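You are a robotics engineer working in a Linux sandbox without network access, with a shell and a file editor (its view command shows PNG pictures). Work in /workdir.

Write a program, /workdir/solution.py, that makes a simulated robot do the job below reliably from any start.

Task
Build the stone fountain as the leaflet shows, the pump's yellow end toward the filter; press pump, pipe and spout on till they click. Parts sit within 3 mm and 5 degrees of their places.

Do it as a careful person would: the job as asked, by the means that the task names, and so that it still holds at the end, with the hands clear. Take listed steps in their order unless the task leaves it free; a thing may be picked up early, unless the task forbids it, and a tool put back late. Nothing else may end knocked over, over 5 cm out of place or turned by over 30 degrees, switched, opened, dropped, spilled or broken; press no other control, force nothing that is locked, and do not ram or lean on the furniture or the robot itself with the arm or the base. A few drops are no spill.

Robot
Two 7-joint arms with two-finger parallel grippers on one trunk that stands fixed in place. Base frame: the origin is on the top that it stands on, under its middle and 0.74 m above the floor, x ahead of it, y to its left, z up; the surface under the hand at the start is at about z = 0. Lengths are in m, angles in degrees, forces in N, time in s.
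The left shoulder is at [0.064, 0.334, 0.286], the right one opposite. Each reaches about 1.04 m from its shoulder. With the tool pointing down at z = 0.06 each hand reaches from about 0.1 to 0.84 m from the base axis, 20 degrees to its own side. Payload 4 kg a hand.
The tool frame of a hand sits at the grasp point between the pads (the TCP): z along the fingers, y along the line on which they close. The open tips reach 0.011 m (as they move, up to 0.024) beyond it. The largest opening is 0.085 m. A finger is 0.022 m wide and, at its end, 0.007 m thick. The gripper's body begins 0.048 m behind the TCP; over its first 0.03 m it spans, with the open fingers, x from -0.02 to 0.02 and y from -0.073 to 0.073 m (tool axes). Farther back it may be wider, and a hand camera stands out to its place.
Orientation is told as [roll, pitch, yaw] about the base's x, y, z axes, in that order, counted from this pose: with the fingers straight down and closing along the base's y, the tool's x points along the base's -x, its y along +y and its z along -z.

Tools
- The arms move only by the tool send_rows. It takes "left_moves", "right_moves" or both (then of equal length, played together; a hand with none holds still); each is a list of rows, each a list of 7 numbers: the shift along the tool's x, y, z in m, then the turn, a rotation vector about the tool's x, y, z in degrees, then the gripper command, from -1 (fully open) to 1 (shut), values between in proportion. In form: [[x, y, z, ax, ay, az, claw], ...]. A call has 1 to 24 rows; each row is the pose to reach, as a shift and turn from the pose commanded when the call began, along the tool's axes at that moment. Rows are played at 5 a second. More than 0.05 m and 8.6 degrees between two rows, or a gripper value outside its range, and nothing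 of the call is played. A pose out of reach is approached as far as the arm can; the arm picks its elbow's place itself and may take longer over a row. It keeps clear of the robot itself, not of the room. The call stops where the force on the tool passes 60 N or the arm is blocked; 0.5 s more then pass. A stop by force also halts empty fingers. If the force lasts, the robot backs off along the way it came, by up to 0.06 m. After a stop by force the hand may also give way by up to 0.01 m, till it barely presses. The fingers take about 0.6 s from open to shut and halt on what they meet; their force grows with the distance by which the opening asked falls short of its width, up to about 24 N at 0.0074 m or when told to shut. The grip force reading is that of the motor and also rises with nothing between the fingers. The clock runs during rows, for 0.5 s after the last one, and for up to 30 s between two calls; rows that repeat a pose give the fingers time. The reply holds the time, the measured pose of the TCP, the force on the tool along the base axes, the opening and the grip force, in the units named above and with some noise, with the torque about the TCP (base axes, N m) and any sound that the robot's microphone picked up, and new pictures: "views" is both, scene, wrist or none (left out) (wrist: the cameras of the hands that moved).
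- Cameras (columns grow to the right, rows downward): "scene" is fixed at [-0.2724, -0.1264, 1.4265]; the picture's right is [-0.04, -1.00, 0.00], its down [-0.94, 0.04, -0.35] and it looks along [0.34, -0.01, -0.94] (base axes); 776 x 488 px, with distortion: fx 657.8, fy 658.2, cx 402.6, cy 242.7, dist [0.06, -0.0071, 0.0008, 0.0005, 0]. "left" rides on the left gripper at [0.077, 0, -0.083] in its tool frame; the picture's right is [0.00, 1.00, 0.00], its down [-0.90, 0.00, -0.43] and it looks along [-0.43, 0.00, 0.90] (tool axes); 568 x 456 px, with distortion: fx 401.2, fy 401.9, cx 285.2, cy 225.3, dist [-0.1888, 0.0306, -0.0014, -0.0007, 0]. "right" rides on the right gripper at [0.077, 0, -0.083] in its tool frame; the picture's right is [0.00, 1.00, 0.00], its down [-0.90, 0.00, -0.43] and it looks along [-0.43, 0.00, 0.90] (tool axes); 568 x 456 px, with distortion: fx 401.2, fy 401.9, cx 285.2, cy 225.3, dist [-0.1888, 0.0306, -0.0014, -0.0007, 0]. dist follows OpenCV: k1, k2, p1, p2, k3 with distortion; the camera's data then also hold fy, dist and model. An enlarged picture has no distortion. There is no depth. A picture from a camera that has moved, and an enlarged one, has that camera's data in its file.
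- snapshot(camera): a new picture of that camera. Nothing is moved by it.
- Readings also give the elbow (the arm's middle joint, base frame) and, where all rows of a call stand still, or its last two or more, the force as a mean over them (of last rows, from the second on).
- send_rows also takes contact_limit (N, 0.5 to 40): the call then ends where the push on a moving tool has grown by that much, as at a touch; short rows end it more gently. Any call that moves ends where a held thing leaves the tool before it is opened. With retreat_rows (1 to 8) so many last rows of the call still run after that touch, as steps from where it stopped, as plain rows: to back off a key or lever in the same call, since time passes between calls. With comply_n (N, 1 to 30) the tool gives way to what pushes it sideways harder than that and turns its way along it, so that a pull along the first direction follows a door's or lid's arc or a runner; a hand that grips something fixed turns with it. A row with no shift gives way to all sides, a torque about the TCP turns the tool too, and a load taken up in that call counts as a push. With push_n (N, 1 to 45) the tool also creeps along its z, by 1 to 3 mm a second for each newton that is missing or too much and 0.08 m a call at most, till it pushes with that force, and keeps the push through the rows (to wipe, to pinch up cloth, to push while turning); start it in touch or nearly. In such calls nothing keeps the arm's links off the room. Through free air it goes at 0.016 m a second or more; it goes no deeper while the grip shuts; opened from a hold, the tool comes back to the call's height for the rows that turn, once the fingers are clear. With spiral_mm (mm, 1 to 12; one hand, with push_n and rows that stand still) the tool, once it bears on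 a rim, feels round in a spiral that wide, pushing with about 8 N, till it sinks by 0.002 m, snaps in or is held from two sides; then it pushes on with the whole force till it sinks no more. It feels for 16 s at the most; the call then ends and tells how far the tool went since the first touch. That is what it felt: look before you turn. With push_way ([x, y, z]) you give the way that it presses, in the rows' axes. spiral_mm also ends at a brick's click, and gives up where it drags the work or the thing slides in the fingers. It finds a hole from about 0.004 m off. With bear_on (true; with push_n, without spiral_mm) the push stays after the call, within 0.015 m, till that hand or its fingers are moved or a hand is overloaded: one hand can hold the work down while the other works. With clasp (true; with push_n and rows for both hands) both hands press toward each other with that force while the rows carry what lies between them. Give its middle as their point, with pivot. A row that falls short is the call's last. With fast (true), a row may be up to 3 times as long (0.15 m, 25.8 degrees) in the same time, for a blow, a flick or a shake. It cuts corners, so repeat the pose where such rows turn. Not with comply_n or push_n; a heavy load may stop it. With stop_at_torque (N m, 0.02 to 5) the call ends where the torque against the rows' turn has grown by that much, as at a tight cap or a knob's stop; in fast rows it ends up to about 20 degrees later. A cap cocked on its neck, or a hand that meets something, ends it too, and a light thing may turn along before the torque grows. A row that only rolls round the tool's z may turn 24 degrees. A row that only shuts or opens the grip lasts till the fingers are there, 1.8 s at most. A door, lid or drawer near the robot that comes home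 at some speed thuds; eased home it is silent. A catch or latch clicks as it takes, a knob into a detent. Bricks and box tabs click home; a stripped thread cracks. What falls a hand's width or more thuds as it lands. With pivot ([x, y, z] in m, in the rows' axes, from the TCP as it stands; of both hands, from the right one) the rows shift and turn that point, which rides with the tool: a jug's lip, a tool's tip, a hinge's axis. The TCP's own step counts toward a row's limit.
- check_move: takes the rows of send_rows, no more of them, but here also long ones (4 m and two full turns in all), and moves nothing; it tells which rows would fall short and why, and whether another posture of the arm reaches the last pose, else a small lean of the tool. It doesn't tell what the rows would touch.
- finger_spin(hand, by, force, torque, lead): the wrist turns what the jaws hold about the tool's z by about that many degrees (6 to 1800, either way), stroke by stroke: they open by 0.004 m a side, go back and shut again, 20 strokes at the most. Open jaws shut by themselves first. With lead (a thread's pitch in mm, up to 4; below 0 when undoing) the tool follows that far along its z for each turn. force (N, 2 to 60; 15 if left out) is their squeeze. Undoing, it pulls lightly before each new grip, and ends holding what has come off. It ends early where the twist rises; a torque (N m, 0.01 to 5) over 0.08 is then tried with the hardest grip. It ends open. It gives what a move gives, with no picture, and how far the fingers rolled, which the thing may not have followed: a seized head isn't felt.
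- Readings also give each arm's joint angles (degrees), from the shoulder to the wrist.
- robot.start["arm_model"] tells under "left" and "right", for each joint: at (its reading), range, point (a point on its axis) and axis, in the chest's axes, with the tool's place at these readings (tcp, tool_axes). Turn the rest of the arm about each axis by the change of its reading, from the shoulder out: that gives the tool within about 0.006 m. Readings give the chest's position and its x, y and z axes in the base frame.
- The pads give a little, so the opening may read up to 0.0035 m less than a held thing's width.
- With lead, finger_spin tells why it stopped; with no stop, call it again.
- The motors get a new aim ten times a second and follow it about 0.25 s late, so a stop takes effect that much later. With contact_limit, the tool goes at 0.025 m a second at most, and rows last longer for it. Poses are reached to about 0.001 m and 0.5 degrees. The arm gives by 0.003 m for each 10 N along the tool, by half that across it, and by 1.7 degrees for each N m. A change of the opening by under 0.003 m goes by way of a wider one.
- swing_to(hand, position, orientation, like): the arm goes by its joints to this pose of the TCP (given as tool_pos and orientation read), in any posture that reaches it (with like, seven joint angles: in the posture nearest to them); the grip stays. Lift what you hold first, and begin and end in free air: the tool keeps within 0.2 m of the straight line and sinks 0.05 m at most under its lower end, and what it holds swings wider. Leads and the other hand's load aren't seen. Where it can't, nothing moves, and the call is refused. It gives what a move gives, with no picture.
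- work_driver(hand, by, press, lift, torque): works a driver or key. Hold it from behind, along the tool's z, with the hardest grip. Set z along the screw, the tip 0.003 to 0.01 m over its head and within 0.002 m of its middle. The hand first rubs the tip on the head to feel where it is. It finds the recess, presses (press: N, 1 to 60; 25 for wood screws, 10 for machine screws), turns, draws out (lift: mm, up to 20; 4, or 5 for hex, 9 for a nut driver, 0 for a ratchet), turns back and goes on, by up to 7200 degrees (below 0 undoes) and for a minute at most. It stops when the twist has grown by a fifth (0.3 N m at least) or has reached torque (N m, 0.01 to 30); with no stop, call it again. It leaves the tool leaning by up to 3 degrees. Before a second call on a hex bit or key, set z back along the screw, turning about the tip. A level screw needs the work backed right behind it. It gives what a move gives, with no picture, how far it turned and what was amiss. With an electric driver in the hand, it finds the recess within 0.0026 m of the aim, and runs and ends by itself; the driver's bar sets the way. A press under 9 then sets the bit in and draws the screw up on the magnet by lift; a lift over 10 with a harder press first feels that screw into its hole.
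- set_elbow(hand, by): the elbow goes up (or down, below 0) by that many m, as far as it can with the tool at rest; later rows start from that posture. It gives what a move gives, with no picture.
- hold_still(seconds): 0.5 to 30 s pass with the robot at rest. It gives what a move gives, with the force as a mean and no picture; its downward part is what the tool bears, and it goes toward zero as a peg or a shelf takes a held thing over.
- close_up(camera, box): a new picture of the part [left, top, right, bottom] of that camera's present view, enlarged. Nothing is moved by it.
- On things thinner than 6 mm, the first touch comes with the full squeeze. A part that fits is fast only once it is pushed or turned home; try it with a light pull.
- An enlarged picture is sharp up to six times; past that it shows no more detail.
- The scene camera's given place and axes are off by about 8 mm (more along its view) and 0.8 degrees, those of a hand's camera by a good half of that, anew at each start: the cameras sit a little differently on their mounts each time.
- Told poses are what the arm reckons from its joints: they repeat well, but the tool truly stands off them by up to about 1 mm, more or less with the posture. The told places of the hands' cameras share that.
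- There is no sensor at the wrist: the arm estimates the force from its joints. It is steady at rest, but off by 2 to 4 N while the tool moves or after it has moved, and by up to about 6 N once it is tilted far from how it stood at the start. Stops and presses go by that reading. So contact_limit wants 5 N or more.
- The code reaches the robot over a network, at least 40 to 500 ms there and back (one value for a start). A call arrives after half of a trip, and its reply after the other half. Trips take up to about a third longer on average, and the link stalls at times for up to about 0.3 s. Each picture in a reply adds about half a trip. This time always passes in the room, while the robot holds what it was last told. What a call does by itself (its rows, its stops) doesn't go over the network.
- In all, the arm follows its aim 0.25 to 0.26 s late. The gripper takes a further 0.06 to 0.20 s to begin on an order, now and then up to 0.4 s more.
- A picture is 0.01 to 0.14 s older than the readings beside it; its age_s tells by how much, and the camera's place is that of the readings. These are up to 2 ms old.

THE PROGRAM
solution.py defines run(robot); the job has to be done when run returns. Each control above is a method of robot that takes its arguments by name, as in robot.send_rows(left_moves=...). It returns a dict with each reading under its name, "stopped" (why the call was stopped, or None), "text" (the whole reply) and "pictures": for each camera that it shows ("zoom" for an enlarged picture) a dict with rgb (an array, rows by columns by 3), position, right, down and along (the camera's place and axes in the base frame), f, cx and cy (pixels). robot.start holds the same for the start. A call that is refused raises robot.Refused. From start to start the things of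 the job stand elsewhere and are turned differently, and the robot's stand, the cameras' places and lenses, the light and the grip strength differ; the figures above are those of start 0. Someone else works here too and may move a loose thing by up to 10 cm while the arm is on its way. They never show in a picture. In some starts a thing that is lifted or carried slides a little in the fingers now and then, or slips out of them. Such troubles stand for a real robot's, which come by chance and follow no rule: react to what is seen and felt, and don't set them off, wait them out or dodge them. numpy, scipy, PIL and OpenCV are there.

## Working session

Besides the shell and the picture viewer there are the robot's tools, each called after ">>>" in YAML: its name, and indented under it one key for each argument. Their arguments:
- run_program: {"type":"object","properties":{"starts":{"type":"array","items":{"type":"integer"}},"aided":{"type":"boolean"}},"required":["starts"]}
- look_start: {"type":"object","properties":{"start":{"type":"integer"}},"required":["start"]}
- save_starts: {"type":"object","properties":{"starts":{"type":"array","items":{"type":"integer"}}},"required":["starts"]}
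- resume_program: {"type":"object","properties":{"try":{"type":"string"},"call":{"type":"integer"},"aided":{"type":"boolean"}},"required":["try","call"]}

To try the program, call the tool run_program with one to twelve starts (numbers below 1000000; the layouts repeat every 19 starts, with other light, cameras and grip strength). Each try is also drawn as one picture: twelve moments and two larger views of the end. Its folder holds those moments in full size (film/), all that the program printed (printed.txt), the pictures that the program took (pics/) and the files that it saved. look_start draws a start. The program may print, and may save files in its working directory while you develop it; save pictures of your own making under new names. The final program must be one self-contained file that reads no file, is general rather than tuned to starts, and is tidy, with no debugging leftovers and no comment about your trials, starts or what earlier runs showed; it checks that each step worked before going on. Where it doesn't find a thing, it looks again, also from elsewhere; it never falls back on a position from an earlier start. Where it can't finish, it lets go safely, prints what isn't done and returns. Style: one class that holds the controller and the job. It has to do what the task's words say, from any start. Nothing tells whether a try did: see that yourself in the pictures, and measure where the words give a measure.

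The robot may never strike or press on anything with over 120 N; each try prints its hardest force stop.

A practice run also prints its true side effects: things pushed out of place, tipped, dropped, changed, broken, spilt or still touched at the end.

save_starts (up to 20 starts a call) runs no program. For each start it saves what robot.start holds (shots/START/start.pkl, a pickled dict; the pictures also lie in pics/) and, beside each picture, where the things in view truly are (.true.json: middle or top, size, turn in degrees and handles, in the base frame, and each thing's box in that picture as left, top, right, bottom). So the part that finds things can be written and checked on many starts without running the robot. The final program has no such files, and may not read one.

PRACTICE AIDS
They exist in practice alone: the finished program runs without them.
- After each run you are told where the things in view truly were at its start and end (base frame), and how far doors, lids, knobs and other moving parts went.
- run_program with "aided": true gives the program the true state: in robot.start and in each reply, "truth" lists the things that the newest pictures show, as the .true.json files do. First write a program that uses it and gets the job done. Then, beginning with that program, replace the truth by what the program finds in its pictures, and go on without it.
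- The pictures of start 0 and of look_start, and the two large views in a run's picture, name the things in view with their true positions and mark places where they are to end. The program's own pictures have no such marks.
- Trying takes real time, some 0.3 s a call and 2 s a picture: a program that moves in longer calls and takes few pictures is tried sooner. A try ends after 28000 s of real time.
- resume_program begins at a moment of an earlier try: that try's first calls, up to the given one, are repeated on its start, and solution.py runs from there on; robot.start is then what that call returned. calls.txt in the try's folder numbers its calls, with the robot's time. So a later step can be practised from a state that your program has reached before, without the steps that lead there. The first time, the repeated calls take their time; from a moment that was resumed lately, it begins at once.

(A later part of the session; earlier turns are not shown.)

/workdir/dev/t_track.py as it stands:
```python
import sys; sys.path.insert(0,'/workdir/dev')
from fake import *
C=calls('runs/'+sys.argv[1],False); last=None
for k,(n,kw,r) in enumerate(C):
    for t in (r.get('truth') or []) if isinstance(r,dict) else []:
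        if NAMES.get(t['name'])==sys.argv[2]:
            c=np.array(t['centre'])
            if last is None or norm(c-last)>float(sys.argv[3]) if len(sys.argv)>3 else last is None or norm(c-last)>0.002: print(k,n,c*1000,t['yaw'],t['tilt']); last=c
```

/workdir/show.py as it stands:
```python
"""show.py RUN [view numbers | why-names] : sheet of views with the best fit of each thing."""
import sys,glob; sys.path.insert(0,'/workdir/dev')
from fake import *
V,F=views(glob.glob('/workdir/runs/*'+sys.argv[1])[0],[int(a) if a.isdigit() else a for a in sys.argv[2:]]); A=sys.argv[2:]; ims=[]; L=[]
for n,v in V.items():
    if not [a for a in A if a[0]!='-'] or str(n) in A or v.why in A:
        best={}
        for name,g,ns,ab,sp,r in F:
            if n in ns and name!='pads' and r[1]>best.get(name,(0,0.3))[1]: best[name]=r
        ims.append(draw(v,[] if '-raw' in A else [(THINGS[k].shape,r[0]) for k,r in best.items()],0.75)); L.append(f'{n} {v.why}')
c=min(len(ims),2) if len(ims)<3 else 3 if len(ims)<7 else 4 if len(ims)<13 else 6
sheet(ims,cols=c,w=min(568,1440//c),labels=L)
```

```bash
cd /workdir; sed -n 231,460p dev/p/8_*.py; cat dev/tail.py; cat mk.sh mkd.sh lg.sh
```

```text
        """Measures the thing that a part goes onto, from two sides of the tool pose that will put it there."""
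        item = PARTS[name]
        base, known = THINGS[item.onto], self.places[item.onto]
        size = {'basin': 0.03, 'pump': 0.025, 'pipe': 0.009}[item.onto]
        mouth = apply(known @ item.seat, rings((size, item.entry), sides=24))
        views = self.look_from_sides(arm, up(item.entry + 0.025) @ tool, mouth, base.shape)
        about, turning = pose(mouth.mean(0)), 0.01 if base.alike > 2 else 2.5
        frame, support = fit(base.shape, known, views, about, (3, 3, 2, 0.2, 0.2, turning))
        if support < 0.4:
            self.basin_in_doubt = True
            raise RuntimeError(f'the {item.onto} is not where it was')
        self.shift_fountain(level(frame @ inv(known) @ about) @ inv(about))

    def lower(self, arm, tool):
        """Goes down gently to a tool pose, or till the load bears; returns how far above it the hand is."""
        for _ in range(4):
            height = self.tool(arm)[2, 3]
            if not self.carry(arm, up(-0.002) @ tool, contact_limit=8) or self.tool(arm)[2, 3] > height - 0.001:
                break
            if self.tool(arm)[2, 3] < tool[2, 3] + 0.002:
                break
        return self.tool(arm)[2, 3] - tool[2, 3]

    def slip_on(self, arm, item, seat):
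        """Lines the held part up over its seat, lowers it, and presses it on if it is to click; returns whether it is home."""
        self.carry(arm, up(item.entry + 0.018) @ seat @ inv(arm.grip))
        self.measure_load(arm)
        home, trim = seat @ inv(arm.grip), np.zeros(3)
        for height in (0.011, 0.007, 0.003):
            wanted = up(item.entry + height) @ home
            if self.carry(arm, pose(trim) @ wanted, contact_limit=8):
                return False
            trim += 0.8 * (wanted - self.tool(arm))[:3, 3]
        if item.clicks:
            arm.width = arm.hold.width - 0.008
        height = self.lower(arm, pose(trim * [1, 1, 0]) @ home)
        if height > item.entry - 0.003:
            self.move(arm, arm.aim, rest=2, push_n=8, spiral_mm=3, push_way=(-arm.aim[2, :3]).tolist())
            height = self.lower(arm, up(home[2, 3] - arm.aim[2, 3]) @ arm.aim)
        if height > 0.004:
            self.measure_load(arm, needed=False)
            height = (self.tool(arm) @ arm.grip - seat)[2, 3]
        for force in (12, 20):
            if item.clicks and arm.load not in self.clicked and height < 0.005:
                self.carry(arm, up(-0.008) @ arm.aim, contact_limit=force)
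        return arm.load in self.clicked if item.clicks else height < min(0.005 + 0.01 * self.setbacks, item.entry / 2)

    def insert(self, arm, name):
        item = PARTS[name]
        choice = self.go_over(arm, name, arm.grip, arm.hold.width, self.seats(name), item.leans)
        for _ in range(3):
            self.measure_load(arm)
            if name != 'cover':
                self.sight(arm, name, self.seats(name)[choice] @ inv(arm.grip))
            if self.slip_on(arm, item, self.seats(name)[choice]):
                return self.let_go(arm)
            self.carry(arm, self.tool(arm))
            if not self.lift(arm, self.rise(name, self.tool(arm) @ arm.grip) * Z):
                raise RuntimeError(f'the {name} has jammed')
        if name == 'pipe' and name in self.fallen:
            # Its ends look alike, but only one of them fits the pump.
            arm.grip = upended(item, arm.grip)
        raise RuntimeError(f'the {name} does not go home')

    def set_down(self, arm, targets):
        choice = self.go_over(arm, arm.load, arm.grip, arm.hold.width, targets, ANY_LEAN)
        self.measure_load(arm, needed=False)
        self.carry(arm, up(0.012) @ targets[choice] @ inv(arm.grip), contact_limit=8)
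        self.put_down(arm, up(-0.0015) @ targets[choice])

    def put_down(self, arm, frame):
        self.carry(arm, frame @ inv(arm.grip), contact_limit=8)
        self.let_go(arm)

    def let_go(self, arm):
        """Opens the fingers, draws the hand back, and sees whether the part has stayed as it was put."""
        name, item, frame, arm.load = arm.load, PARTS[arm.load], self.tool(arm) @ arm.grip, None
        self.set_fingers(arm, arm.hold.width + PLAY)
        if name in STONES and 30 < tilt(frame) < 150:
            self.move(arm, arm.aim @ up(-0.05), step=0.005)
        self.move(arm, up(0.04) @ arm.aim, step=0.01)
        arm.width = OPEN
        self.move(arm, up(0.03) @ arm.aim, rest=2)
        view = self.look(arm, apply(frame, block(item.hull.min(0) - 0.01, item.hull.max(0) + 0.01)))
        self.places[name], support = fit(item.shape, frame, [view], pose(apply(frame, item.middle)), (2, 2, 1, 1, 1, 4))
        if support < 0.35:
            self.lose(name, frame)

    def is_home(self, name):
        """Whether a part, as last seen, sits in its place, and has clicked if it should."""
        item, frame, seats = PARTS[name], self.places[name], self.seats(name)
        offset = (frame - seats[0])[:3, 3]
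        if item.clicks:
            return name in self.clicked and norm(offset) < 0.008 and apart(seats, frame)[1].min() < 12
        return norm(offset[:2]) < 0.003 and abs(offset[2]) < 0.004 and tilt(frame) < 4 and apart(seats, level(frame))[1].min() < 3.3

    def inspect(self, names):
        """Sees whether these built parts still sit as they should; the first that does not is struck off, with those after it."""
        views = self.look_down(self.places['basin'][:3, 3], 0.07, self.places[names[-1]][2, 3])
        for name in names if views else ():
            item, seat = PARTS[name], self.seats(name)[0]
            near, far = (fit(item.shape, seat, views, seat, (1.5, 1.5, 1, 0.1, 0.1, angle)) for angle in (0.7, 15))
            frame, support = far if far[1] > near[1] + 0.05 else near
            if support < 0.3 or apart(frame, seat)[1] > 4:
                del self.built[self.built.index(name):]
                self.lose(name, seat)
                raise RuntimeError(f'the {name} has been knocked out of place')

    # The job

    def recover(self):
        """Gets the hands empty and clear of things after a setback."""
        for arm in self.arms:
            if not arm.load and arm.width < OPEN:
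                self.set_fingers(arm, arm.width + PLAY)
            over_basin = apart(self.places['basin'], self.tool(arm) * [[1], [1], [0], [1]])[0] < 0.12
            height = (0.22 if over_basin else 0.05 if arm.load else 0.15) - self.tool(arm)[2, 3]
            for share in (1, 0.6, 0.3):
                if height > 0.005 and (share < 0.5 or self.can_reach(arm, up(share * height) @ arm.aim, arm.width, 'pipe', -0.003)):
                    self.carry(arm, up(share * height) @ arm.aim)
                    break
            if arm.load:
                item, as_held = PARTS[arm.load], (self.tool(arm) @ arm.grip)[:3, :3]
                attitudes = item.attitudes[1:] + item.tipped if arm.load == 'pipe' else item.attitudes + [as_held]
                self.set_down(arm, np.vstack([self.rests(arm.load, each) for each in attitudes]))
            if arm.width < OPEN:
                self.set_fingers(arm, OPEN)

    def advance(self, name):
        """Takes a part one step toward its place."""
        plan = self.plan(name)
        if not plan:
            return self.lay_aside(name)
        arm = plan.arm
        if name in ('cover', 'spout') and plan.direct:
            self.inspect(['filter'] if name == 'cover' else STONES)
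        if name == 'cover' and plan.direct:
            # The cover hides the pipe from the hand that carries it, so that hand looks first.
            grip = inv(plan.tool) @ plan.frame
            self.park(self.other(arm))
            choice = self.go_over(arm, name, grip, plan.hold.width, self.seats(name), PARTS[name].leans)
            self.sight(arm, name, self.seats(name)[choice] @ inv(grip))
        self.pick(name, plan)
        if plan.direct:
            self.insert(arm, name)
        else:
            self.set_down(arm, plan.target[None])

    def is_in_basin(self, name):
        return name in self.places and norm((apply(self.places[name], PARTS[name].middle) - self.places['basin'][:3, 3])[:2]) < 0.1

    def lay_aside(self, name):
        """Puts a part on a free spot of the table, or else makes room for a grip: by sliding it, or by taking a stone off."""
        plan = self.removal(name)
        if plan:
            self.pick(name, plan)
            self.slides_made = 0
            self.set_down(plan.arm, plan.target[None])
        elif self.slides_made >= 2 and self.is_in_basin(name) and self.built[-1] in STONES:
            self.lay_aside(self.built.pop())
        else:
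            self.slides_made += 1
            self.slide_free(name)

    def work_on(self, name):
        """Does the next thing that is needed for a part to be in its place."""
        if self.setbacks:
            self.recover()
        if self.basin_in_doubt:
            self.find_basin()
        for each in self.missing() if self.setbacks > 3 else [name]:
            self.locate(each)
        in_the_way = [each for each in self.missing()[1:] if self.is_in_basin(each)]
        if self.is_home(name):
            self.places[name], self.setbacks = self.seats(name)[0], 0
            self.built.append(name)
            for arm in self.arms:
                arm.failed = []
        elif in_the_way:
            self.lay_aside(max(in_the_way, key=lambda each: apply(self.places[each], PARTS[each].middle)[2]))
        else:
            self.advance(name)

    def assemble(self):
        """Works on the first part that is missing, through setbacks, till all are in or one has had too many tries."""
        tries = dict.fromkeys(PARTS, 0)
        while self.missing() and max(tries.values()) < 30:
            name = self.missing()[0]
            tries[name] += 1
            try:
                self.work_on(name)
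            except (RuntimeError, self.robot.Refused) as setback:
                self.setbacks += 1
                print(f'setback: {setback}')
                for arm in self.arms:
                    if not arm.parked:
                        arm.failed.append(arm.goal)

    def attempt(self, step, *arguments):
        """Takes a step, up to three times; returns whether it worked."""
        for _ in range(3):
            try:
                step(*arguments)
                return True
            except (RuntimeError, self.robot.Refused) as setback:
                print(f'setback: {setback}')
        return False

    def build(self):
        if self.attempt(self.get_ready):
            self.assemble()
            self.attempt(self.recover)
        for arm in self.arms:
            self.attempt(self.park, arm)
        print(f'not put in: {", ".join(self.missing())}' if self.missing() else 'the fountain is built')


def run(robot):
    FountainBuilder(robot).build()
_fit = fit
FITS = []
def fit(shape, guess, views, about, spread):
    r = _fit(shape, guess, views, about, spread)
    name = next((n for n, t in THINGS.items() if t.shape is shape), 'pads')
    FITS.append((name, guess, [getattr(v, 'n', 0) for v in views], about, spread, r)); return r
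DROP = {}
class Dev(FountainBuilder):
    left = None; dropped = ()
    def insert(s, arm, name):
        if not hasattr(s, 'dice'): s.dice = np.random.default_rng()
        if DROP.pop('askew ' + name, 0):
            seat = PARTS[name].seat; PARTS[name].seat = seat @ yaws([7])[0]
            try: super().insert(arm, name)
            finally: PARTS[name].seat = seat
            s.places[name] = s.seats(name)[0]; return
        if name not in s.dropped and s.dice.random() < DROP.get(name, 0):
            s.dropped += (name,); s.left = s.dice.uniform(0.05, 0.19)
        return super().insert(arm, name)
    def advance(s, name):
        if DROP.pop('over ' + name, 0): s.places[name] = s.places[name] @ pose(2 * PARTS[name].middle * Z, turn(X, 180)); s.fallen.add(name); s.patterns.pop(name, None)
        if name == 'pipe' and DROP.pop('flip', 0):
            p = s.transfers(name, s.places[name], s.rests(name, turn(Y, 35)), ANY_LEAN)[0]
            s.pick(name, p); s.set_down(p.arm, p.target[None]); s.lose(name, p.target); s.locate(name)
            if s.places[name][:3, 2] @ p.target[:3, 2] > 0: s.places[name] = upended(PARTS[name], s.places[name])
            print('FLIPPED', s.places[name][:3, 2], p.target[:3, 2]); return
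        return super().advance(name)
    def swing(s, arm, a, b):
        if s.left is not None and arm.load:
            Q = np.linspace(a, b, 30); near = norm(tool_poses(arm, Q)[:, :2, 3] - s.places['basin'][:2, 3], axis=1) < s.left
            if near.any():
                k = near.argmax(); s.left = None; super().swing(arm, a, Q[k]); w = arm.width
                print('DROP', arm.load, s.tool(arm)[:3, 3]); arm.width = arm.hold.width + 0.006
                s.move(arm, pose(0.04 * unit((s.places['basin'] - arm.aim)[:3, 3] * [1, 1, 0]) + 0.01 * Z) @ arm.aim, step=0.012); s.set_fingers(arm, w); s.check_load(arm)
                return
        return super().swing(arm, a, b)
    def look(s, arm, around=None):
        if s.robot.n > DROP.get('calls', 1500): raise SystemError('too many calls')
        v = super().look(arm, around); v.n = s.robot.n
        names = {id(t.shape): n for n, t in THINGS.items()}
        s.views[v.n] = (SimpleNamespace(pose=v.pose, f=v.f, centre=v.centre, balls=v.balls) if len(s.views) > 8 else v, dict(why=traceback.extract_stack()[-2].name, hiding=[(names.get(id(sh), sh), F) for sh, F in v.hiding], table=s.table_tint[arm.name if arm else 'scene'],
                                truth={k: t for k, t in s.robot.truth.items() if t['n'] == v.n}, tool=s.tool(arm) if arm else None))
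        return v
    def true(s, name, F):
        t = s.robot.truth.get(name)
        if not t or F is None: return ''
        h = THINGS[name].hull; c = apply(F, (h.min(0) + h.max(0)) / 2 * [0, 0, 1]); a = 360 / THINGS[name].alike
        return f"err {(c - t['centre']) * 1000} yaw {(np.degrees(np.arctan2(F[1, 0], F[0, 0])) - t['yaw'] + a / 2) % a - a / 2:.1f} tilt {tilt(F):.1f}/{t['tilt']} foot {t['foot_top_z'][0]}" + ('' if t['n'] >= s.robot.n - 1 else ' (old)')
    def plan(s, name, *a):
        t = time.process_time(); p = super().plan(name, *a)
        if not p: print('PLAN', name, 'none: staged slide'); return p
        print('PLAN', name, p.arm.name, f'cost {p.cost:.1f} lean {lean_of(p.tool):.0f}', 'direct' if p.direct else 'staged', f'w{p.hold.width*1000:.0f}', p.joints.round(), f'{time.process_time() - t:.1f}s'); return p
    def removal(s, name):
        p = super().removal(name); print('SLIDE/REMOVAL', name, p and f'{p.arm.name} cost {p.cost:.1f} lean {lean_of(p.tool):.0f} sink {p.hold.sink}'); return p
    def slide_free(s, name):
        print('SLIDE', s.robot.n, name, short(s.places[name]), 'r', norm((s.places[name] - s.places['basin'])[:2, 3])); return super().slide_free(name)
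    def inspect(s, names):
        k = len(FITS)
        try: super().inspect(names)
        finally: print('INSPECT', s.robot.n, [(f[0][:3], round(float(f[5][1]), 2), round(float(apart(f[5][0], f[1])[1]), 1)) for f in FITS[k:]])
    def survey(s, view, wanted=None, *a):
        old = dict(s.places); k = len(FITS); super().survey(view, wanted, *a)
        print('SURVEY', view.n, 'lost', [n for n in old if n not in s.places], 'new', [n for n in s.places if n not in old], 'moved', [n for n in old if n in s.places and apart(old[n], s.places[n])[0] > 0.01],
              *([wanted, np.array([f[5][1] for f in FITS[k:] if f[0] == wanted]), s.true(wanted, s.places.get(wanted))] if wanted else []))
    def measure_load(s, arm, **kw):
        g = arm.grip; k = len(FITS); n = arm.load
        try: return super().measure_load(arm, **kw)
        finally: print('LOAD', s.robot.n, n, np.array([f[5][1] for f in FITS[k:]]), 'change', short(inv(g) @ arm.grip), s.true(n, s.tool(arm) @ arm.grip))
    def sight(s, arm, name, *a):
        o = PARTS[name].onto; old = s.places[o]
        try: return super().sight(arm, name, *a)
        finally: print('SIGHT', s.robot.n, o, f'{FITS[-1][5][1]:.2f}', 'change', (s.places[o] - old)[:3, 3] * 1000, s.true(o, s.places[o]))
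    def is_home(s, name):
        r = super().is_home(name); d, a = apart(s.seats(name), s.places[name]); print('HOME', name, r, f'{d.min()*1000:.1f}mm {a.min():.1f}deg', s.true(name, s.places[name])); return r
    def examine(s, name, spot):
        r = super().examine(name, spot); print('EXAMINE', s.robot.n, name, spot, f'{r[1]:.2f}', s.true(name, r[0])); return r
    def calibrate(s, arm, views):
        r = super().calibrate(arm, views); print('CAL', arm.name, f'{FITS[-1][5][1]:.2f}', short(arm.mount)); return r
def run(robot):
    import sys
    out = sys.stdout; sys.stdout = open('log.txt', 'w', buffering=1); tap = Tap(robot); b = Dev(tap); b.views = {}
    try: b.build()
    except Exception: print('EXC', traceback.format_exc()[-700:])
    finally:
        sys.stdout = out
        pickle.dump(({n: dict(d, pose=v.pose, f=v.f, centre=v.centre, balls=v.balls) for n, (v, d) in b.views.items()}, FITS), open('views.pkl', 'wb'))
        print('built', len(b.built) - 1, f'cpu {time.process_time():.0f}', *[l.strip().replace('setback: the ','').replace(' is not between the fingers',' fell')[:80] for l in open('log.txt') if l[0].islower() or 'Error' in l][:12], sep='; ')
#!/bin/bash
cd /workdir; cat dev/p/[1-9]*.py > dev/fountain.py
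if [ "$1" = final ]; then cp dev/fountain.py solution.py; else cat dev/fountain.py dev/debug.py $1 > solution.py; fi
python3 -m py_compile solution.py && wc -l dev/fountain.py
#!/bin/bash
# mkd.sh 'python expr for DROP'
cd /workdir; ./mk.sh dev/tail.py; echo "DROP.update($1)" >> solution.py
#!/bin/bash
# lg.sh RUN : short log of setbacks
grep -E "^(DROP|INSPECT|SLIDE|setback|EXAMINE|EXC|PLAN.*(staged|cost [0-9][0-9])|HOME.*False [0-9]\.|HOME.*False [0-9][0-9]\.|[A-Za-z]*Error|not put)" /workdir/runs/$1/log.txt | sed 's/setback: the //; s/is not between the fingers/fell/' | cut -c1-130 | uniq -c | sed 's/^ *1 //' | head -${2:-40}
```

```bash
cd /workdir; cat dev/t_pat.py; cat dev/t_exam.py; cat dev/debug.py; ls runs | tail -12
```

```text
import sys,glob,re; sys.path.insert(0,'/workdir/dev')
from fake import *
for d in sys.argv[1:]:
    L=open(d+'/log.txt').read().split('\n'); first={}
    for l in L:
        if (m:=re.match(r'SURVEY (\d+) .*\] (\w+ stone) \[\S+ +\S+ *\] err',l)): first.setdefault(m[2],int(m[1]))
        if (m:=re.match(r'EXAMINE (\d+) (\w+ stone) \[.*?\] (\S+) err.*tilt (\S+)/(\d+)',l)) and float(m[3])>.6 and m[2] in first and not 'seen' in first.get((m[2],m[5]),''):
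            n,name=int(m[1]),m[2]; item=PARTS[name]; V,F=views(d,[first[name],n-4,n-2,n])
            if '43' in d or '24' in d: first[(m[2],m[5])]='seen'
            v0=V.pop(first[name]); P=max([f[5] for f in F if f[2]==[v0.n] and f[0]==name],key=lambda r:r[1])[0]; pat=mottling(item,v0,P)
            fs=[f[5] for f in F if n in f[2] and f[0]==name][6:10]
            print(d[5:],n,name,'true tilt',m[5],'chosen',m[4],[(int(tilt(f)),round(float(s),2),np.array([pat@mottling(item,v,f) for v in V.values()]) if tilt(f)<75 else '') for f,s in fs])
"""t_exam.py RUN n... : redo find_fallen on the examine triple that ends at view n"""
import sys,glob,re,time; sys.path.insert(0,'/workdir/dev')
from fake import *
d=glob.glob('/workdir/runs/*'+sys.argv[1])[0]; ims=[]
for l in open(d+'/log.txt'):
    m=re.match(r'EXAMINE (\d+) (.*?) \[(.*?)\]',l)
    if m and (m[1] in sys.argv[2:] or not sys.argv[2:]):
        n,name,spot=int(m[1]),m[2],np.array(m[3].split(),float); V,F=views(d,[n-4,n-2,n]); vs=list(V.values())
        if len(vs)<3: continue
        b=FountainBuilder(Fake(int(d.split('start')[1])%19%9)); del b.places['unseen'],b.places['side'],b.places['wall']
        b.places.update({k:P for k,t in THINGS.items() for s,P in vs[0].hiding if s is t.shape})
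        b.park=b.travel=lambda *a:0; b.look_from_sides=lambda *a,**k:vs; b.stances=lambda a,t,*_:(np.zeros(len(t)),np.zeros((len(t),7)))
        t=time.time(); f,s=b.examine(name,spot); T=vs[-1].truth.get(name) or vs[0].truth.get(name)
        print(n,name,round(s,2),f is not None and (apply(f,PARTS[name].middle),int(tilt(f))),T and (T['centre'],T['tilt']),f'{time.time()-t:.0f}s')
        ims+=[draw(v,[] if f is None else [(PARTS[name].shape,f)]) for v in vs]
sheet(ims[:9],cols=3,w=440)


# ---- development wrapper: records every call
import pickle, time, traceback
np.set_printoptions(precision=2, suppress=True, linewidth=200)
NAMES = {'fountain basin': 'basin', 'filter block': 'filter', 'basin cover': 'cover', 'large black stone': 'black stone', 'red stone': 'red stone', 'green stone': 'green stone',
         'small white stone': 'white stone', 'cordless pump': 'pump', 'copper pipe': 'pipe', 'copper spout': 'spout', 'leaflet': 'leaflet', 'peg stand': 'stand'}
class Tap:
    def __init__(s, robot):
        s.r = robot; s.start = robot.start; s.Refused = robot.Refused; s.n = 0; s.truth = {}; s.f = open('calls.pkl', 'wb'); s.keep('start', {}, robot.start); s.t = 0
    def keep(s, name, kw, r):
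        if isinstance(r, dict):
            for t in r.get('truth') or []: s.truth[NAMES.get(t['name'], t['name'])] = dict(t, n=s.n)
            r = dict(r, pictures={k: dict(p, rgb=cv2.imencode('.png', p['rgb'])[1]) for k, p in (r.get('pictures') or {}).items()})
        pickle.dump((name, kw, r), s.f); s.f.flush()
    def __getattr__(s, name):
        def call(**kw):
            s.n += 1
            try: r = getattr(s.r, name)(**kw)
            except s.r.Refused as e:
                print(f'  [{s.n}] {name} REFUSED', e); s.keep(name, kw, str(e)); raise
            s.keep(name, kw, r)
            if 'time' in r and 'left_tool_pos' in r:
                h = kw.get('hand') or ('left' if 'left_moves' in kw else 'right')
                opt = {k: v for k, v in kw.items() if k not in ('hand', 'position', 'orientation', 'like', 'left_moves', 'right_moves')}
                ex = f"dq {np.abs(np.subtract(kw['like'], r[h + '_joint angles'])).max():.0f} q {np.round(r[h + '_joint angles']).astype(int)}" if name == 'swing_to' else ''
                more = {k: v for k, v in r.items() if not k.startswith(('left', 'right', 'chest', 'stopped')) and k not in ('text', 'time', 'pictures', 'truth')}
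                print(f"  [{s.n}] t{r['time']:.0f} {name[:5]} {h[0]} {np.multiply(r[h + '_tool_pos'], 1000)} F{r[h + '_contact_force']} o{r[h + '_opening'] * 1000:.1f}/{r[h + '_finger_force']:.0f}", opt or '', ex, (r['stopped'] or '')[:110], more or '')
            return r
        return call
def short(F): return f"{F[:3, 3] * 1000} {Rotation.from_matrix(F[:3, :3]).as_euler('xyz', degrees=True)}"
032_start27
032_start38
033_start27
033_start38
034_start27
034_start38
035_start27
035_start39
036_start40
036_start41
036_start42
036_start43
```

```bash
cd /workdir; ./lg.sh 036_start40 70
```

```text
EXAMINE 78 filter [0.14 0.29 0.01] 0.83 err [-0.42 -0.08  0.17] yaw -0.5 tilt 0.1/0 foot 0.0
DROP filter [0.28 0.04 0.24]
filter fell
EXAMINE 102 filter [0.4  0.17 0.01] 0.66 err [-1.84  2.21  0.61] yaw 34.3 tilt 89.7/90 foot 0.014
EXAMINE 109 filter [0.38 0.03 0.  ] 0.84 err [ 0.37  0.3  -0.24] yaw 18.7 tilt 90.0/90 foot 0.014
HOME filter False 90.3mm 90.2deg err [ 0.37  0.3  -0.24] yaw 18.7 tilt 90.0/90 foot 0.014
PLAN filter left cost 10.5 lean -27 staged w36 [50. 41.  0. 92. 15. 71. 25.] 1.3s
DROP pipe [0.37 0.2  0.16]
pipe fell
INSPECT 209 [('fil', 0.86, 0.0), ('fil', 0.86, 0.0)]
DROP red stone [0.26 0.07 0.2 ]
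red stone fell
EXAMINE 293 red stone [0.12 0.14 0.01] 0.85 err [1.26 0.21 0.2 ] yaw -0.7 tilt 179.9/180 foot 0.0
PLAN red stone right cost 22.2 lean 1 staged w52 [ 59.  42. -38.  99.  33.  50. -44.] 2.2s
PLAN red stone left cost 16.8 lean 64 staged w52 [-25.  58. -29. 123. -13.  58. 152.] 0.9s
EXAMINE 344 red stone [0.4  0.37 0.01] 0.84 err [ 1.27  0.84 -0.33] yaw -0.1 tilt 0.1/0 foot 0.0
DROP green stone [ 0.39 -0.02  0.21]
green stone fell
EXAMINE 401 green stone [ 0.5  -0.17  0.01] 0.81 err [ 0.38 -1.26  0.06] yaw -0.1 tilt 179.9/0 foot 0.0
PLAN green stone none: staged slide
SLIDE 401 green stone [ 509.4  -169.26   19.91] [-179.94   -0.01  111.85] r 0.24010106552032157
EXAMINE 419 green stone [ 0.47 -0.19  0.01] 0.85 err [ 0.26 -1.92 -0.33] yaw 0.6 tilt 0.1/0 foot 0.0
      8 fingers are not round the green stone
left arm has no clear way
DROP white stone [ 0.34 -0.01  0.21]
white stone fell
EXAMINE 594 white stone [ 0.41 -0.14  0.01] 0.00 err [0.22 0.23 1.16] yaw -1.8 tilt 180.0/180 foot 0.056
EXAMINE 601 white stone [0.38 0.03 0.  ] 0.89 err [-0.44  0.64  0.96] yaw 1.1 tilt 179.9/180 foot 0.056
HOME white stone False 88.2mm 180.0deg err [-0.44  0.64  0.96] yaw 1.1 tilt 179.9/180 foot 0.056
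PLAN white stone right cost 34.4 lean 22 staged w52 [ 60.  17.  -0. 126.  35.  23. -68.] 3.8s
PLAN white stone left cost 18.7 lean 64 staged w40 [-58.  59. -29. 132.  91. -39.   7.] 0.8s
EXAMINE 657 white stone [0.27 0.36 0.01] 0.73 err [0.77 0.51 1.14] yaw 177.9 tilt 179.8/0 foot 0.0
PLAN white stone left cost 19.5 lean 64 staged w40 [-42.  62. -28.  98.   4.  87. 154.] 0.8s
EXAMINE 688 white stone [ 0.44 -0.37  0.01] 0.90 err [-0.18  0.5   0.92] yaw 0.5 tilt 179.9/180 foot 0.0
PLAN white stone left cost 23.2 lean 29 staged w40 [ 52.  71.  -0.  30. -27.  66.  68.] 7.6s
PLAN white stone left cost 18.8 lean 64 staged w40 [ 38.  77. -52.  75. -42.  16. 114.] 1.4s
EXAMINE 736 white stone [0.34 0.32 0.01] 0.80 err [ 0.19  0.02 -0.65] yaw 0.8 tilt 0.1/0 foot 0.0
EXAMINE 772 spout [ 0.42 -0.21  0.01] 0.81 err [ 0.81  0.14 -0.64] yaw -3.8 tilt 72.0/73 foot -0.011
PLAN spout left cost 10.6 lean 36 direct w29 [ 47.  42.  -0. 100. -72.  19.  98.] 0.9s
INSPECT 779 [('bla', 0.69, 0.3), ('bla', 0.69, 0.3), ('red', 0.71, 0.2), ('red', 0.71, 0.2), ('gre', 0.81, 0.2), ('gre', 0.81, 0.2
spout is not where the hand went
PLAN spout right cost 11.0 lean 36 direct w29 [  44.   40.    0.  105.   35.   61. -147.] 0.8s
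INSPECT 789 [('bla', 0.67, 0.2), ('bla', 0.67, 0.2), ('red', 0.73, 0.1), ('red', 0.72, 0.1), ('gre', 0.82, 0.1), ('gre', 0.82, 0.1
```

```bash
cd /workdir; grep -n "" runs/036_start40/log.txt | awk -F: '/EXAMINE 419/{f=1} f{print; c++} c>42{exit}' | cut -c1-190; grep -E "SURVEY.*(green|white) stone \[" runs/036_start40/log.txt | cut -c1-150 | head -12
```

```text
433:EXAMINE 419 green stone [ 0.47 -0.19  0.01] 0.85 err [ 0.26 -1.92 -0.33] yaw 0.6 tilt 0.1/0 foot 0.0
434:HOME green stone False 264.6mm 137.1deg err [ 0.26 -1.92 -0.33] yaw 0.6 tilt 0.1/0 foot 0.0
435:PLAN green stone left cost 6.6 lean 22 direct w47 [ 49.  46.  -0.  82. -12.  31.  26.] 0.7s
436:  [420] t767 swing l [ 525.  -179.1  170. ] F[-0.1, -1.0, -3.1] o85.0/0  dq 1 q [ 38  48  -2  63 -20  55  60]  
437:  [421] t770 swing l [ 469.  -189.2  129.7] F[1.8, 0.4, -2.4] o85.0/0  dq 0 q [ 49  43   1  81 -12  36  25]  
438:  [422] t771 swing l [ 469.  -189.2   96.1] F[-0.1, 0.4, -1.7] o85.0/0  dq 0 q [ 49  46   0  82 -12  31  26]  
439:SURVEY 423 lost [] new [] moved [] green stone [0.89 0.64] err [ 0.35 -2.4   0.17] yaw 0.5 tilt 0.1/0 foot 0.0
440:  [424] t774 send_ l [ 469.3 -189.2   55.5] F[0.5, 0.2, -1.8] o60.8/0 {'contact_limit': 10}   
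441:SURVEY 425 lost [] new [] moved [] green stone [0.88] err [ 0.14 -2.01  0.17] yaw 0.5 tilt 0.1/0 foot 0.0
442:  [426] t776 send_ l [ 470.6 -188.8   44.6] F[0.8, 0.4, -0.4] o61.2/0 {'contact_limit': 10}  stopped in row 2 (left hand): the force on the tool changed by as much as was asked; the comm
443:SURVEY 427 lost [] new [] moved [] green stone [0.89] err [ 0.57 -2.07  0.17] yaw 0.2 tilt 0.1/0 foot 0.0
444:setback: the fingers are not round the green stone
445:  [428] t778 send_ l [ 469.  -189.2   43.7] F[1.1, -0.3, -2.4] o75.2/0    
446:  [429] t780 send_ l [ 468.6 -189.1  150.6] F[0.1, 0.2, -3.4] o75.2/0    
447:  [430] t782 send_ l [ 468.7 -189.1  150.5] F[0.3, 0.0, -3.4] o85.3/0    
448:HOME green stone False 264.6mm 137.5deg err [ 0.57 -2.07  0.17] yaw 0.2 tilt 0.1/0 foot 0.0
449:PLAN green stone left cost 6.7 lean 29 direct w47 [ 28.  49. -34.  90.  43.  22. -16.] 0.7s
450:  [431] t784 swing l [ 468.9 -188.5  237.7] F[-0.4, -1.5, -4.8] o85.3/0  dq 1 q [49 36  1 72 -9 51 21]  
451:  [432] t788 swing l [ 468.4 -188.2   95.3] F[0.1, -0.5, -2.8] o85.3/0  dq 3 q [ 29  49 -32  90  40  22 -14]  
452:SURVEY 433 lost [] new [] moved [] green stone [0.88 0.54] err [ 0.29 -1.95  0.17] yaw 0.4 tilt 0.1/0 foot 0.0
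453:  [434] t790 send_ l [ 468.5 -187.8   55.1] F[0.7, -0.8, -1.5] o60.8/0 {'contact_limit': 10}   
454:SURVEY 435 lost [] new [] moved [] green stone [0.88] err [ 0.46 -1.8   0.17] yaw 0.3 tilt 0.1/0 foot 0.0
455:  [436] t792 send_ l [ 469.5 -188.4   44.7] F[0.2, -1.4, -0.2] o61.2/0 {'contact_limit': 10}  stopped in row 2 (left hand): the force on the tool changed by as much as was asked; the com
456:SURVEY 437 lost [] new [] moved [] green stone [0.88] err [ 0.65 -1.7   0.17] yaw 0.2 tilt 0.1/0 foot 0.0
457:setback: the fingers are not round the green stone
458:  [438] t794 send_ l [ 468.7 -187.5   44.5] F[-0.7, -1.5, -2.8] o75.2/0    
459:  [439] t797 send_ l [ 468.6 -189.1  150.1] F[-0.4, -0.8, -4.4] o75.2/0    
460:  [440] t798 send_ l [ 468.8 -189.   150.1] F[-0.5, -0.8, -4.1] o85.3/0    
461:HOME green stone False 264.3mm 137.4deg err [ 0.65 -1.7   0.17] yaw 0.2 tilt 0.1/0 foot 0.0
462:PLAN green stone right cost 7.5 lean 15 direct w47 [  29.   33.    0.  107.   22.   43. -112.] 0.6s
463:  [441] t801 swing l [533.5 232.7 341.2] F[0.8, 0.4, -1.7] o85.3/0  dq 0 q [ -1  10 -18  93  10  57  20]  
464:  [442] t804 swing l [304.4 368.5 470. ] F[0.8, 0.5, -3.0] o85.3/0  dq 2 q [-26 -25   1 100 -14  84  49]  
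465:  [443] t813 swing r [ 470.3 -189.3   95.6] F[0.0, -0.5, -1.1] o85.0/0  dq 2 q [  31   34    2  107   21   43 -111]  
466:SURVEY 444 lost [] new [] moved [] green stone [0.84 0.56] err [ 0.54 -1.68  0.17] yaw 0.8 tilt 0.1/0 foot 0.0
467:  [445] t815 send_ r [ 470.1 -190.    56.1] F[-0.2, -0.6, 0.6] o60.8/0 {'contact_limit': 10}   
468:SURVEY 446 lost [] new [] moved [] green stone [0.87] err [ 0.47 -1.93  0.17] yaw 0.5 tilt 0.1/0 foot 0.0
469:  [447] t818 send_ r [ 470.8 -189.4   43.5] F[-0.6, -1.0, 1.6] o61.2/0 {'contact_limit': 10}  stopped in row 2 (right hand): the force on the tool changed by as much as was asked; the co
470:SURVEY 448 lost [] new [] moved [] green stone [0.85] err [ 0.48 -1.71  0.17] yaw 0.3 tilt 0.1/0 foot 0.0
471:setback: the fingers are not round the green stone
472:  [449] t819 send_ r [ 469.6 -189.7   43.7] F[-1.0, -0.3, -0.8] o74.9/0    
473:  [450] t822 send_ r [ 469.4 -189.4  149.6] F[-1.0, -1.2, -0.7] o74.9/0    
474:  [451] t823 send_ r [ 469.3 -189.4  149.6] F[-1.0, -1.1, -0.9] o85.0/0    
475:HOME green stone False 264.3mm 137.3deg err [ 0.48 -1.71  0.17] yaw 0.3 tilt 0.1/0 foot 0.0
SURVEY 377 lost [] new [] moved [] green stone [0.85 0.56] err [-1.39  0.4  -0.15] yaw -0.6 tilt 0.0/0 foot 0.0
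SURVEY 379 lost [] new [] moved [] green stone [0.83] err [-1.38  0.41 -0.15] yaw -0.3 tilt 0.0/0 foot 0.0
SURVEY 381 lost [] new [] moved [] green stone [0.79] err [-1.26  0.33 -0.15] yaw -0.2 tilt 0.0/0 foot 0.0
SURVEY 423 lost [] new [] moved [] green stone [0.89 0.64] err [ 0.35 -2.4   0.17] yaw 0.5 tilt 0.1/0 foot 0.0
SURVEY 425 lost [] new [] moved [] green stone [0.88] err [ 0.14 -2.01  0.17] yaw 0.5 tilt 0.1/0 foot 0.0
SURVEY 427 lost [] new [] moved [] green stone [0.89] err [ 0.57 -2.07  0.17] yaw 0.2 tilt 0.1/0 foot 0.0
SURVEY 433 lost [] new [] moved [] green stone [0.88 0.54] err [ 0.29 -1.95  0.17] yaw 0.4 tilt 0.1/0 foot 0.0
SURVEY 435 lost [] new [] moved [] green stone [0.88] err [ 0.46 -1.8   0.17] yaw 0.3 tilt 0.1/0 foot 0.0
SURVEY 437 lost [] new [] moved [] green stone [0.88] err [ 0.65 -1.7   0.17] yaw 0.2 tilt 0.1/0 foot 0.0
SURVEY 444 lost [] new [] moved [] green stone [0.84 0.56] err [ 0.54 -1.68  0.17] yaw 0.8 tilt 0.1/0 foot 0.0
SURVEY 446 lost [] new [] moved [] green stone [0.87] err [ 0.47 -1.93  0.17] yaw 0.5 tilt 0.1/0 foot 0.0
SURVEY 448 lost [] new [] moved [] green stone [0.85] err [ 0.48 -1.71  0.17] yaw 0.3 tilt 0.1/0 foot 0.0
```

```bash
cd /workdir; python3 dev/t_pat.py runs/036_start40 2>&1 | cut -c1-260; cat dev/fake.py
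```

```text
036_start40 293 red stone true tilt 180 chosen 179.9 [(166, 0.86, ''), (168, 0.71, ''), (2, 0.79, array([0.15, 0.17, 0.14])), (4, 0.69, array([-0.04, -0.04, -0.01]))]
036_start40 344 red stone true tilt 0 chosen 0.1 [(168, 0.86, ''), (171, 0.7, ''), (3, 0.83, array([0.8 , 0.81, 0.88])), (5, 0.68, array([-0.11, -0.1 , -0.1 ]))]
036_start40 401 green stone true tilt 0 chosen 179.9 [(163, 0.82, ''), (158, 0.55, ''), (12, 0.53, array([0.11, 0.13, 0.12])), (10, 0.73, array([0.39, 0.34, 0.31]))]
036_start40 419 green stone true tilt 0 chosen 0.1 [(8, 0.87, array([0.38, 0.56, 0.45])), (5, 0.59, array([0.16, 0.1 , 0.1 ])), (174, 0.62, ''), (171, 0.86, '')]
036_start40 601 white stone true tilt 180 chosen 179.9 [(166, 0.89, ''), (164, 0.65, ''), (12, 0.63, array([-0.21, -0.19, -0.22])), (4, 0.62, array([0.19, 0.18, 0.18]))]
036_start40 657 white stone true tilt 0 chosen 179.8 [(2, 0.83, array([0.44, 0.42, 0.44])), (4, 0.61, array([0.18, 0.21, 0.19])), (171, 0.75, ''), (177, 0.68, '')]
036_start40 688 white stone true tilt 180 chosen 179.9 [(174, 0.91, ''), (174, 0.67, ''), (2, 0.74, array([0.04, 0.01, 0.01])), (4, 0.69, array([-0.04, -0.04, -0.06]))]
036_start40 736 white stone true tilt 0 chosen 0.1 [(2, 0.81, array([0.43, 0.42, 0.46])), (6, 0.63, array([0.27, 0.23, 0.27])), (171, 0.73, ''), (171, 0.68, '')]
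"""Kinematic stand-in for the robot (no pictures) to test planning offline."""
import sys,pickle,json; sys.path.insert(0,'/workdir/dev')
from fountain import *
NAMES = {'fountain basin': 'basin', 'filter block': 'filter', 'basin cover': 'cover', 'large black stone': 'black stone', 'red stone': 'red stone', 'green stone': 'green stone',
         'small white stone': 'white stone', 'cordless pump': 'pump', 'copper pipe': 'pipe', 'copper spout': 'spout', 'leaflet': 'leaflet', 'peg stand': 'stand'}
np.set_printoptions(precision=2, suppress=True, linewidth=200)
def short(F): return f"{F[:3, 3] * 1000} {Rotation.from_matrix(F[:3, :3]).as_euler('xyz', degrees=True)}"
def tpose(t): return pose([*t['centre'][:2],t['foot_top_z'][0]],turn(Z,t['yaw']))
def truth(s):
    T={}
    for k in (s%19,s%19+19,s%19+38):
        for t in json.load(open(f'/workdir/shots/{k}/pics/000_scene.true.json'))['things']:
            if t['name'] in NAMES and (t['name']!='leaflet' or t['centre'][1]<0.3): T[NAMES[t['name']]]=tpose(t)
    return T
def draw(view, items, gamma=0.7):
    im = (255 * (view.rgb / 255).clip(0,1) ** gamma).astype('u1').copy()
    for shape,frame in items:
        p, n = outline(shape, frame, view)
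        for u in project(view, p): cv2.circle(im, tuple(np.round(u * 16).astype(int).tolist()), 14, (255, 0, 255), -1, cv2.LINE_AA, 4)
    return im
def sheet(ims, f='/workdir/pics/a.png', cols=4, w=372, labels=None):
    ims = [cv2.resize(i, None, fx=w/i.shape[1], fy=w/i.shape[1], interpolation=cv2.INTER_AREA) for i in ims]
    for i,l in zip(ims,labels or []): cv2.putText(i,str(l),(3,14),0,0.45,(255,255,0),1)
    h = max(i.shape[0] for i in ims); w = max(i.shape[1] for i in ims); M = np.zeros((h * -(-len(ims) // cols), w * cols, 3), 'u1')
    for k, i in enumerate(ims): M[k // cols * h:k // cols * h + i.shape[0], k % cols * w:k % cols * w + i.shape[1]] = i
    cv2.imwrite(f, M[..., ::-1])
class Fake:
    class Refused(Exception): pass
    def __init__(s,n):
        s.start=pickle.load(open(f'/workdir/shots/{n}/start.pkl','rb')); s.st={k:v for k,v in s.start.items() if k!='pictures'}
        s.arms={h:upright_arm(s.start['arm_model'][h],s.start['chest position']) for h in('left','right')}; s.swings=0; s.room=99
    def set(s,h,q):
        T=tool_poses(s.arms[h],q)[0]; s.st=dict(s.st); s.st[h+'_joint angles']=list(q); s.st[h+'_tool_pos']=T[:3,3]; s.st[h+'_orientation']=Rotation.from_matrix(T[:3,:3]@TOOL_DOWN).as_euler('xyz',degrees=True); s.room=min(s.room,joint_room(s.arms[h],np.array(q))); return s.st
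    def swing_to(s,hand,position,orientation,like):
        s.swings+=1; s.st['time']+=1+np.abs(np.subtract(like,s.st[hand+'_joint angles'])).max()/20; return s.set(hand,like)
    def send_rows(s,left_moves=None,right_moves=None,**kw):
        h='left' if left_moves else 'right'; q=np.array([s.st[h+'_joint angles']]); T=tool_poses(s.arms[h],q)[0]
        for r in left_moves or right_moves: q=follow(s.arms[h],q,T@nudge(np.r_[r[:3],np.radians(r[3:6])]))[0]; s.st['time']+=.2
        s.st[h+'_opening']=(1-r[6])/2*OPEN or 0.05
        return s.set(h,q[0])
def calls(d,decode=True):
    f=open(d+'/calls.pkl','rb'); out=[]
    while True:
        try: n,kw,r=pickle.load(f)
        except EOFError: return out
        if isinstance(r,dict) and decode:
            for p in r['pictures'].values(): p['rgb']=cv2.imdecode(p['rgb'],1)
        out.append((n,kw,r))
def views(d,only=None):
    only=range(only) if isinstance(only,int) else only
    C=calls(d,False); V,F=pickle.load(open(d+'/views.pkl','rb')); out={}
    for n,v in V.items():
        if only is not None and n not in only and v['why'] not in only: continue
        v=SimpleNamespace(**v); v.n=n; v.rgb=cv2.GaussianBlur(cv2.imdecode(C[n][2]['pictures']['zoom']['rgb'],1).astype('f4'),(0,0),.7); l=np.log(v.rgb+8)
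        v.tint=np.dstack([l[...,0]-l[...,1],l[...,2]-l[...,1],l[...,1]])-v.table; v.hiding=[(THINGS[s].shape if isinstance(s,str) else s,P) for s,P in v.hiding]; out[n]=v
    return out,F
```

```bash
cd /workdir; python3 show.py 036_start40 419 423 427 446 -raw; python3 dev/t_track.py 036_start40 leaflet | head -20; grep -n "" runs/036_start40/log.txt | sed -n '476,600p' | grep -E "PLAN|stopped|setback" | cut -c1-150; ls runs/036_start40/film
```

```text
0 start [627. -58. 133.] -91.0 0
390 send_rows [632. -58. 133.] -90.0 0
476:PLAN green stone right cost 7.8 lean 22 direct w47 [ 75.  53.  68. 108. -35.  49. -61.] 0.7s
484:  [459] t836 send_ r [ 470.8 -189.5   44.1] F[0.8, -0.5, 0.2] o61.2/0 {'contact_limit': 10}  stopped in row 2 (right hand): the force on the tool 
486:setback: the fingers are not round the green stone
491:PLAN green stone left cost 8.7 lean 15 direct w47 [ 77.  60.  60.  74. -64.  64.  54.] 0.6s
498:  [470] t861 send_ l [ 469.2 -190.8   43.7] F[-0.8, 0.4, -1.8] o61.2/0 {'contact_limit': 10}  stopped in row 2 (left hand): the force on the tool 
500:setback: the fingers are not round the green stone
505:PLAN green stone right cost 8.7 lean 22 direct w47 [  -4.   56.  -66.  105.   69.   81. -155.] 0.6s
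512:  [481] t890 send_ r [ 470.1 -187.3   44.2] F[-0.4, 0.7, 1.0] o61.2/0 {'contact_limit': 10}  stopped in row 2 (right hand): the force on the tool 
514:setback: the fingers are not round the green stone
519:PLAN green stone left cost 8.5 lean 36 direct w47 [ 68.  47.  35.  99.  89. -33. -86.] 0.7s
532:setback: the fingers are not round the green stone
537:PLAN green stone right cost 9.8 lean 22 direct w47 [-109.  -54. -113.  104.  -35.   50.  -59.] 0.6s
548:  [511] t966 send_ r [ 477.1 -185.2   40.7] F[1.4, 0.6, 1.7] o61.9/0 {'contact_limit': 10}  stopped in row 2 (right hand): the force on the tool c
550:setback: the fingers are not round the green stone
555:PLAN green stone left cost 9.6 lean 8 direct w47 [ 29.  65. -57.  61.  53.  69. -13.] 0.6s
591:PLAN white stone left cost 9.4 lean 36 direct w40 [ 70.  51.   0.  80. -37.  68. 130.] 0.3s
00_0s.png
01_41s.png
02_86s.png
03_160s.png
04_245s.png
05_366s.png
06_515s.png
07_713s.png
08_933s.png
09_1162s.png
10_1361s.png
11_1535s.png
```

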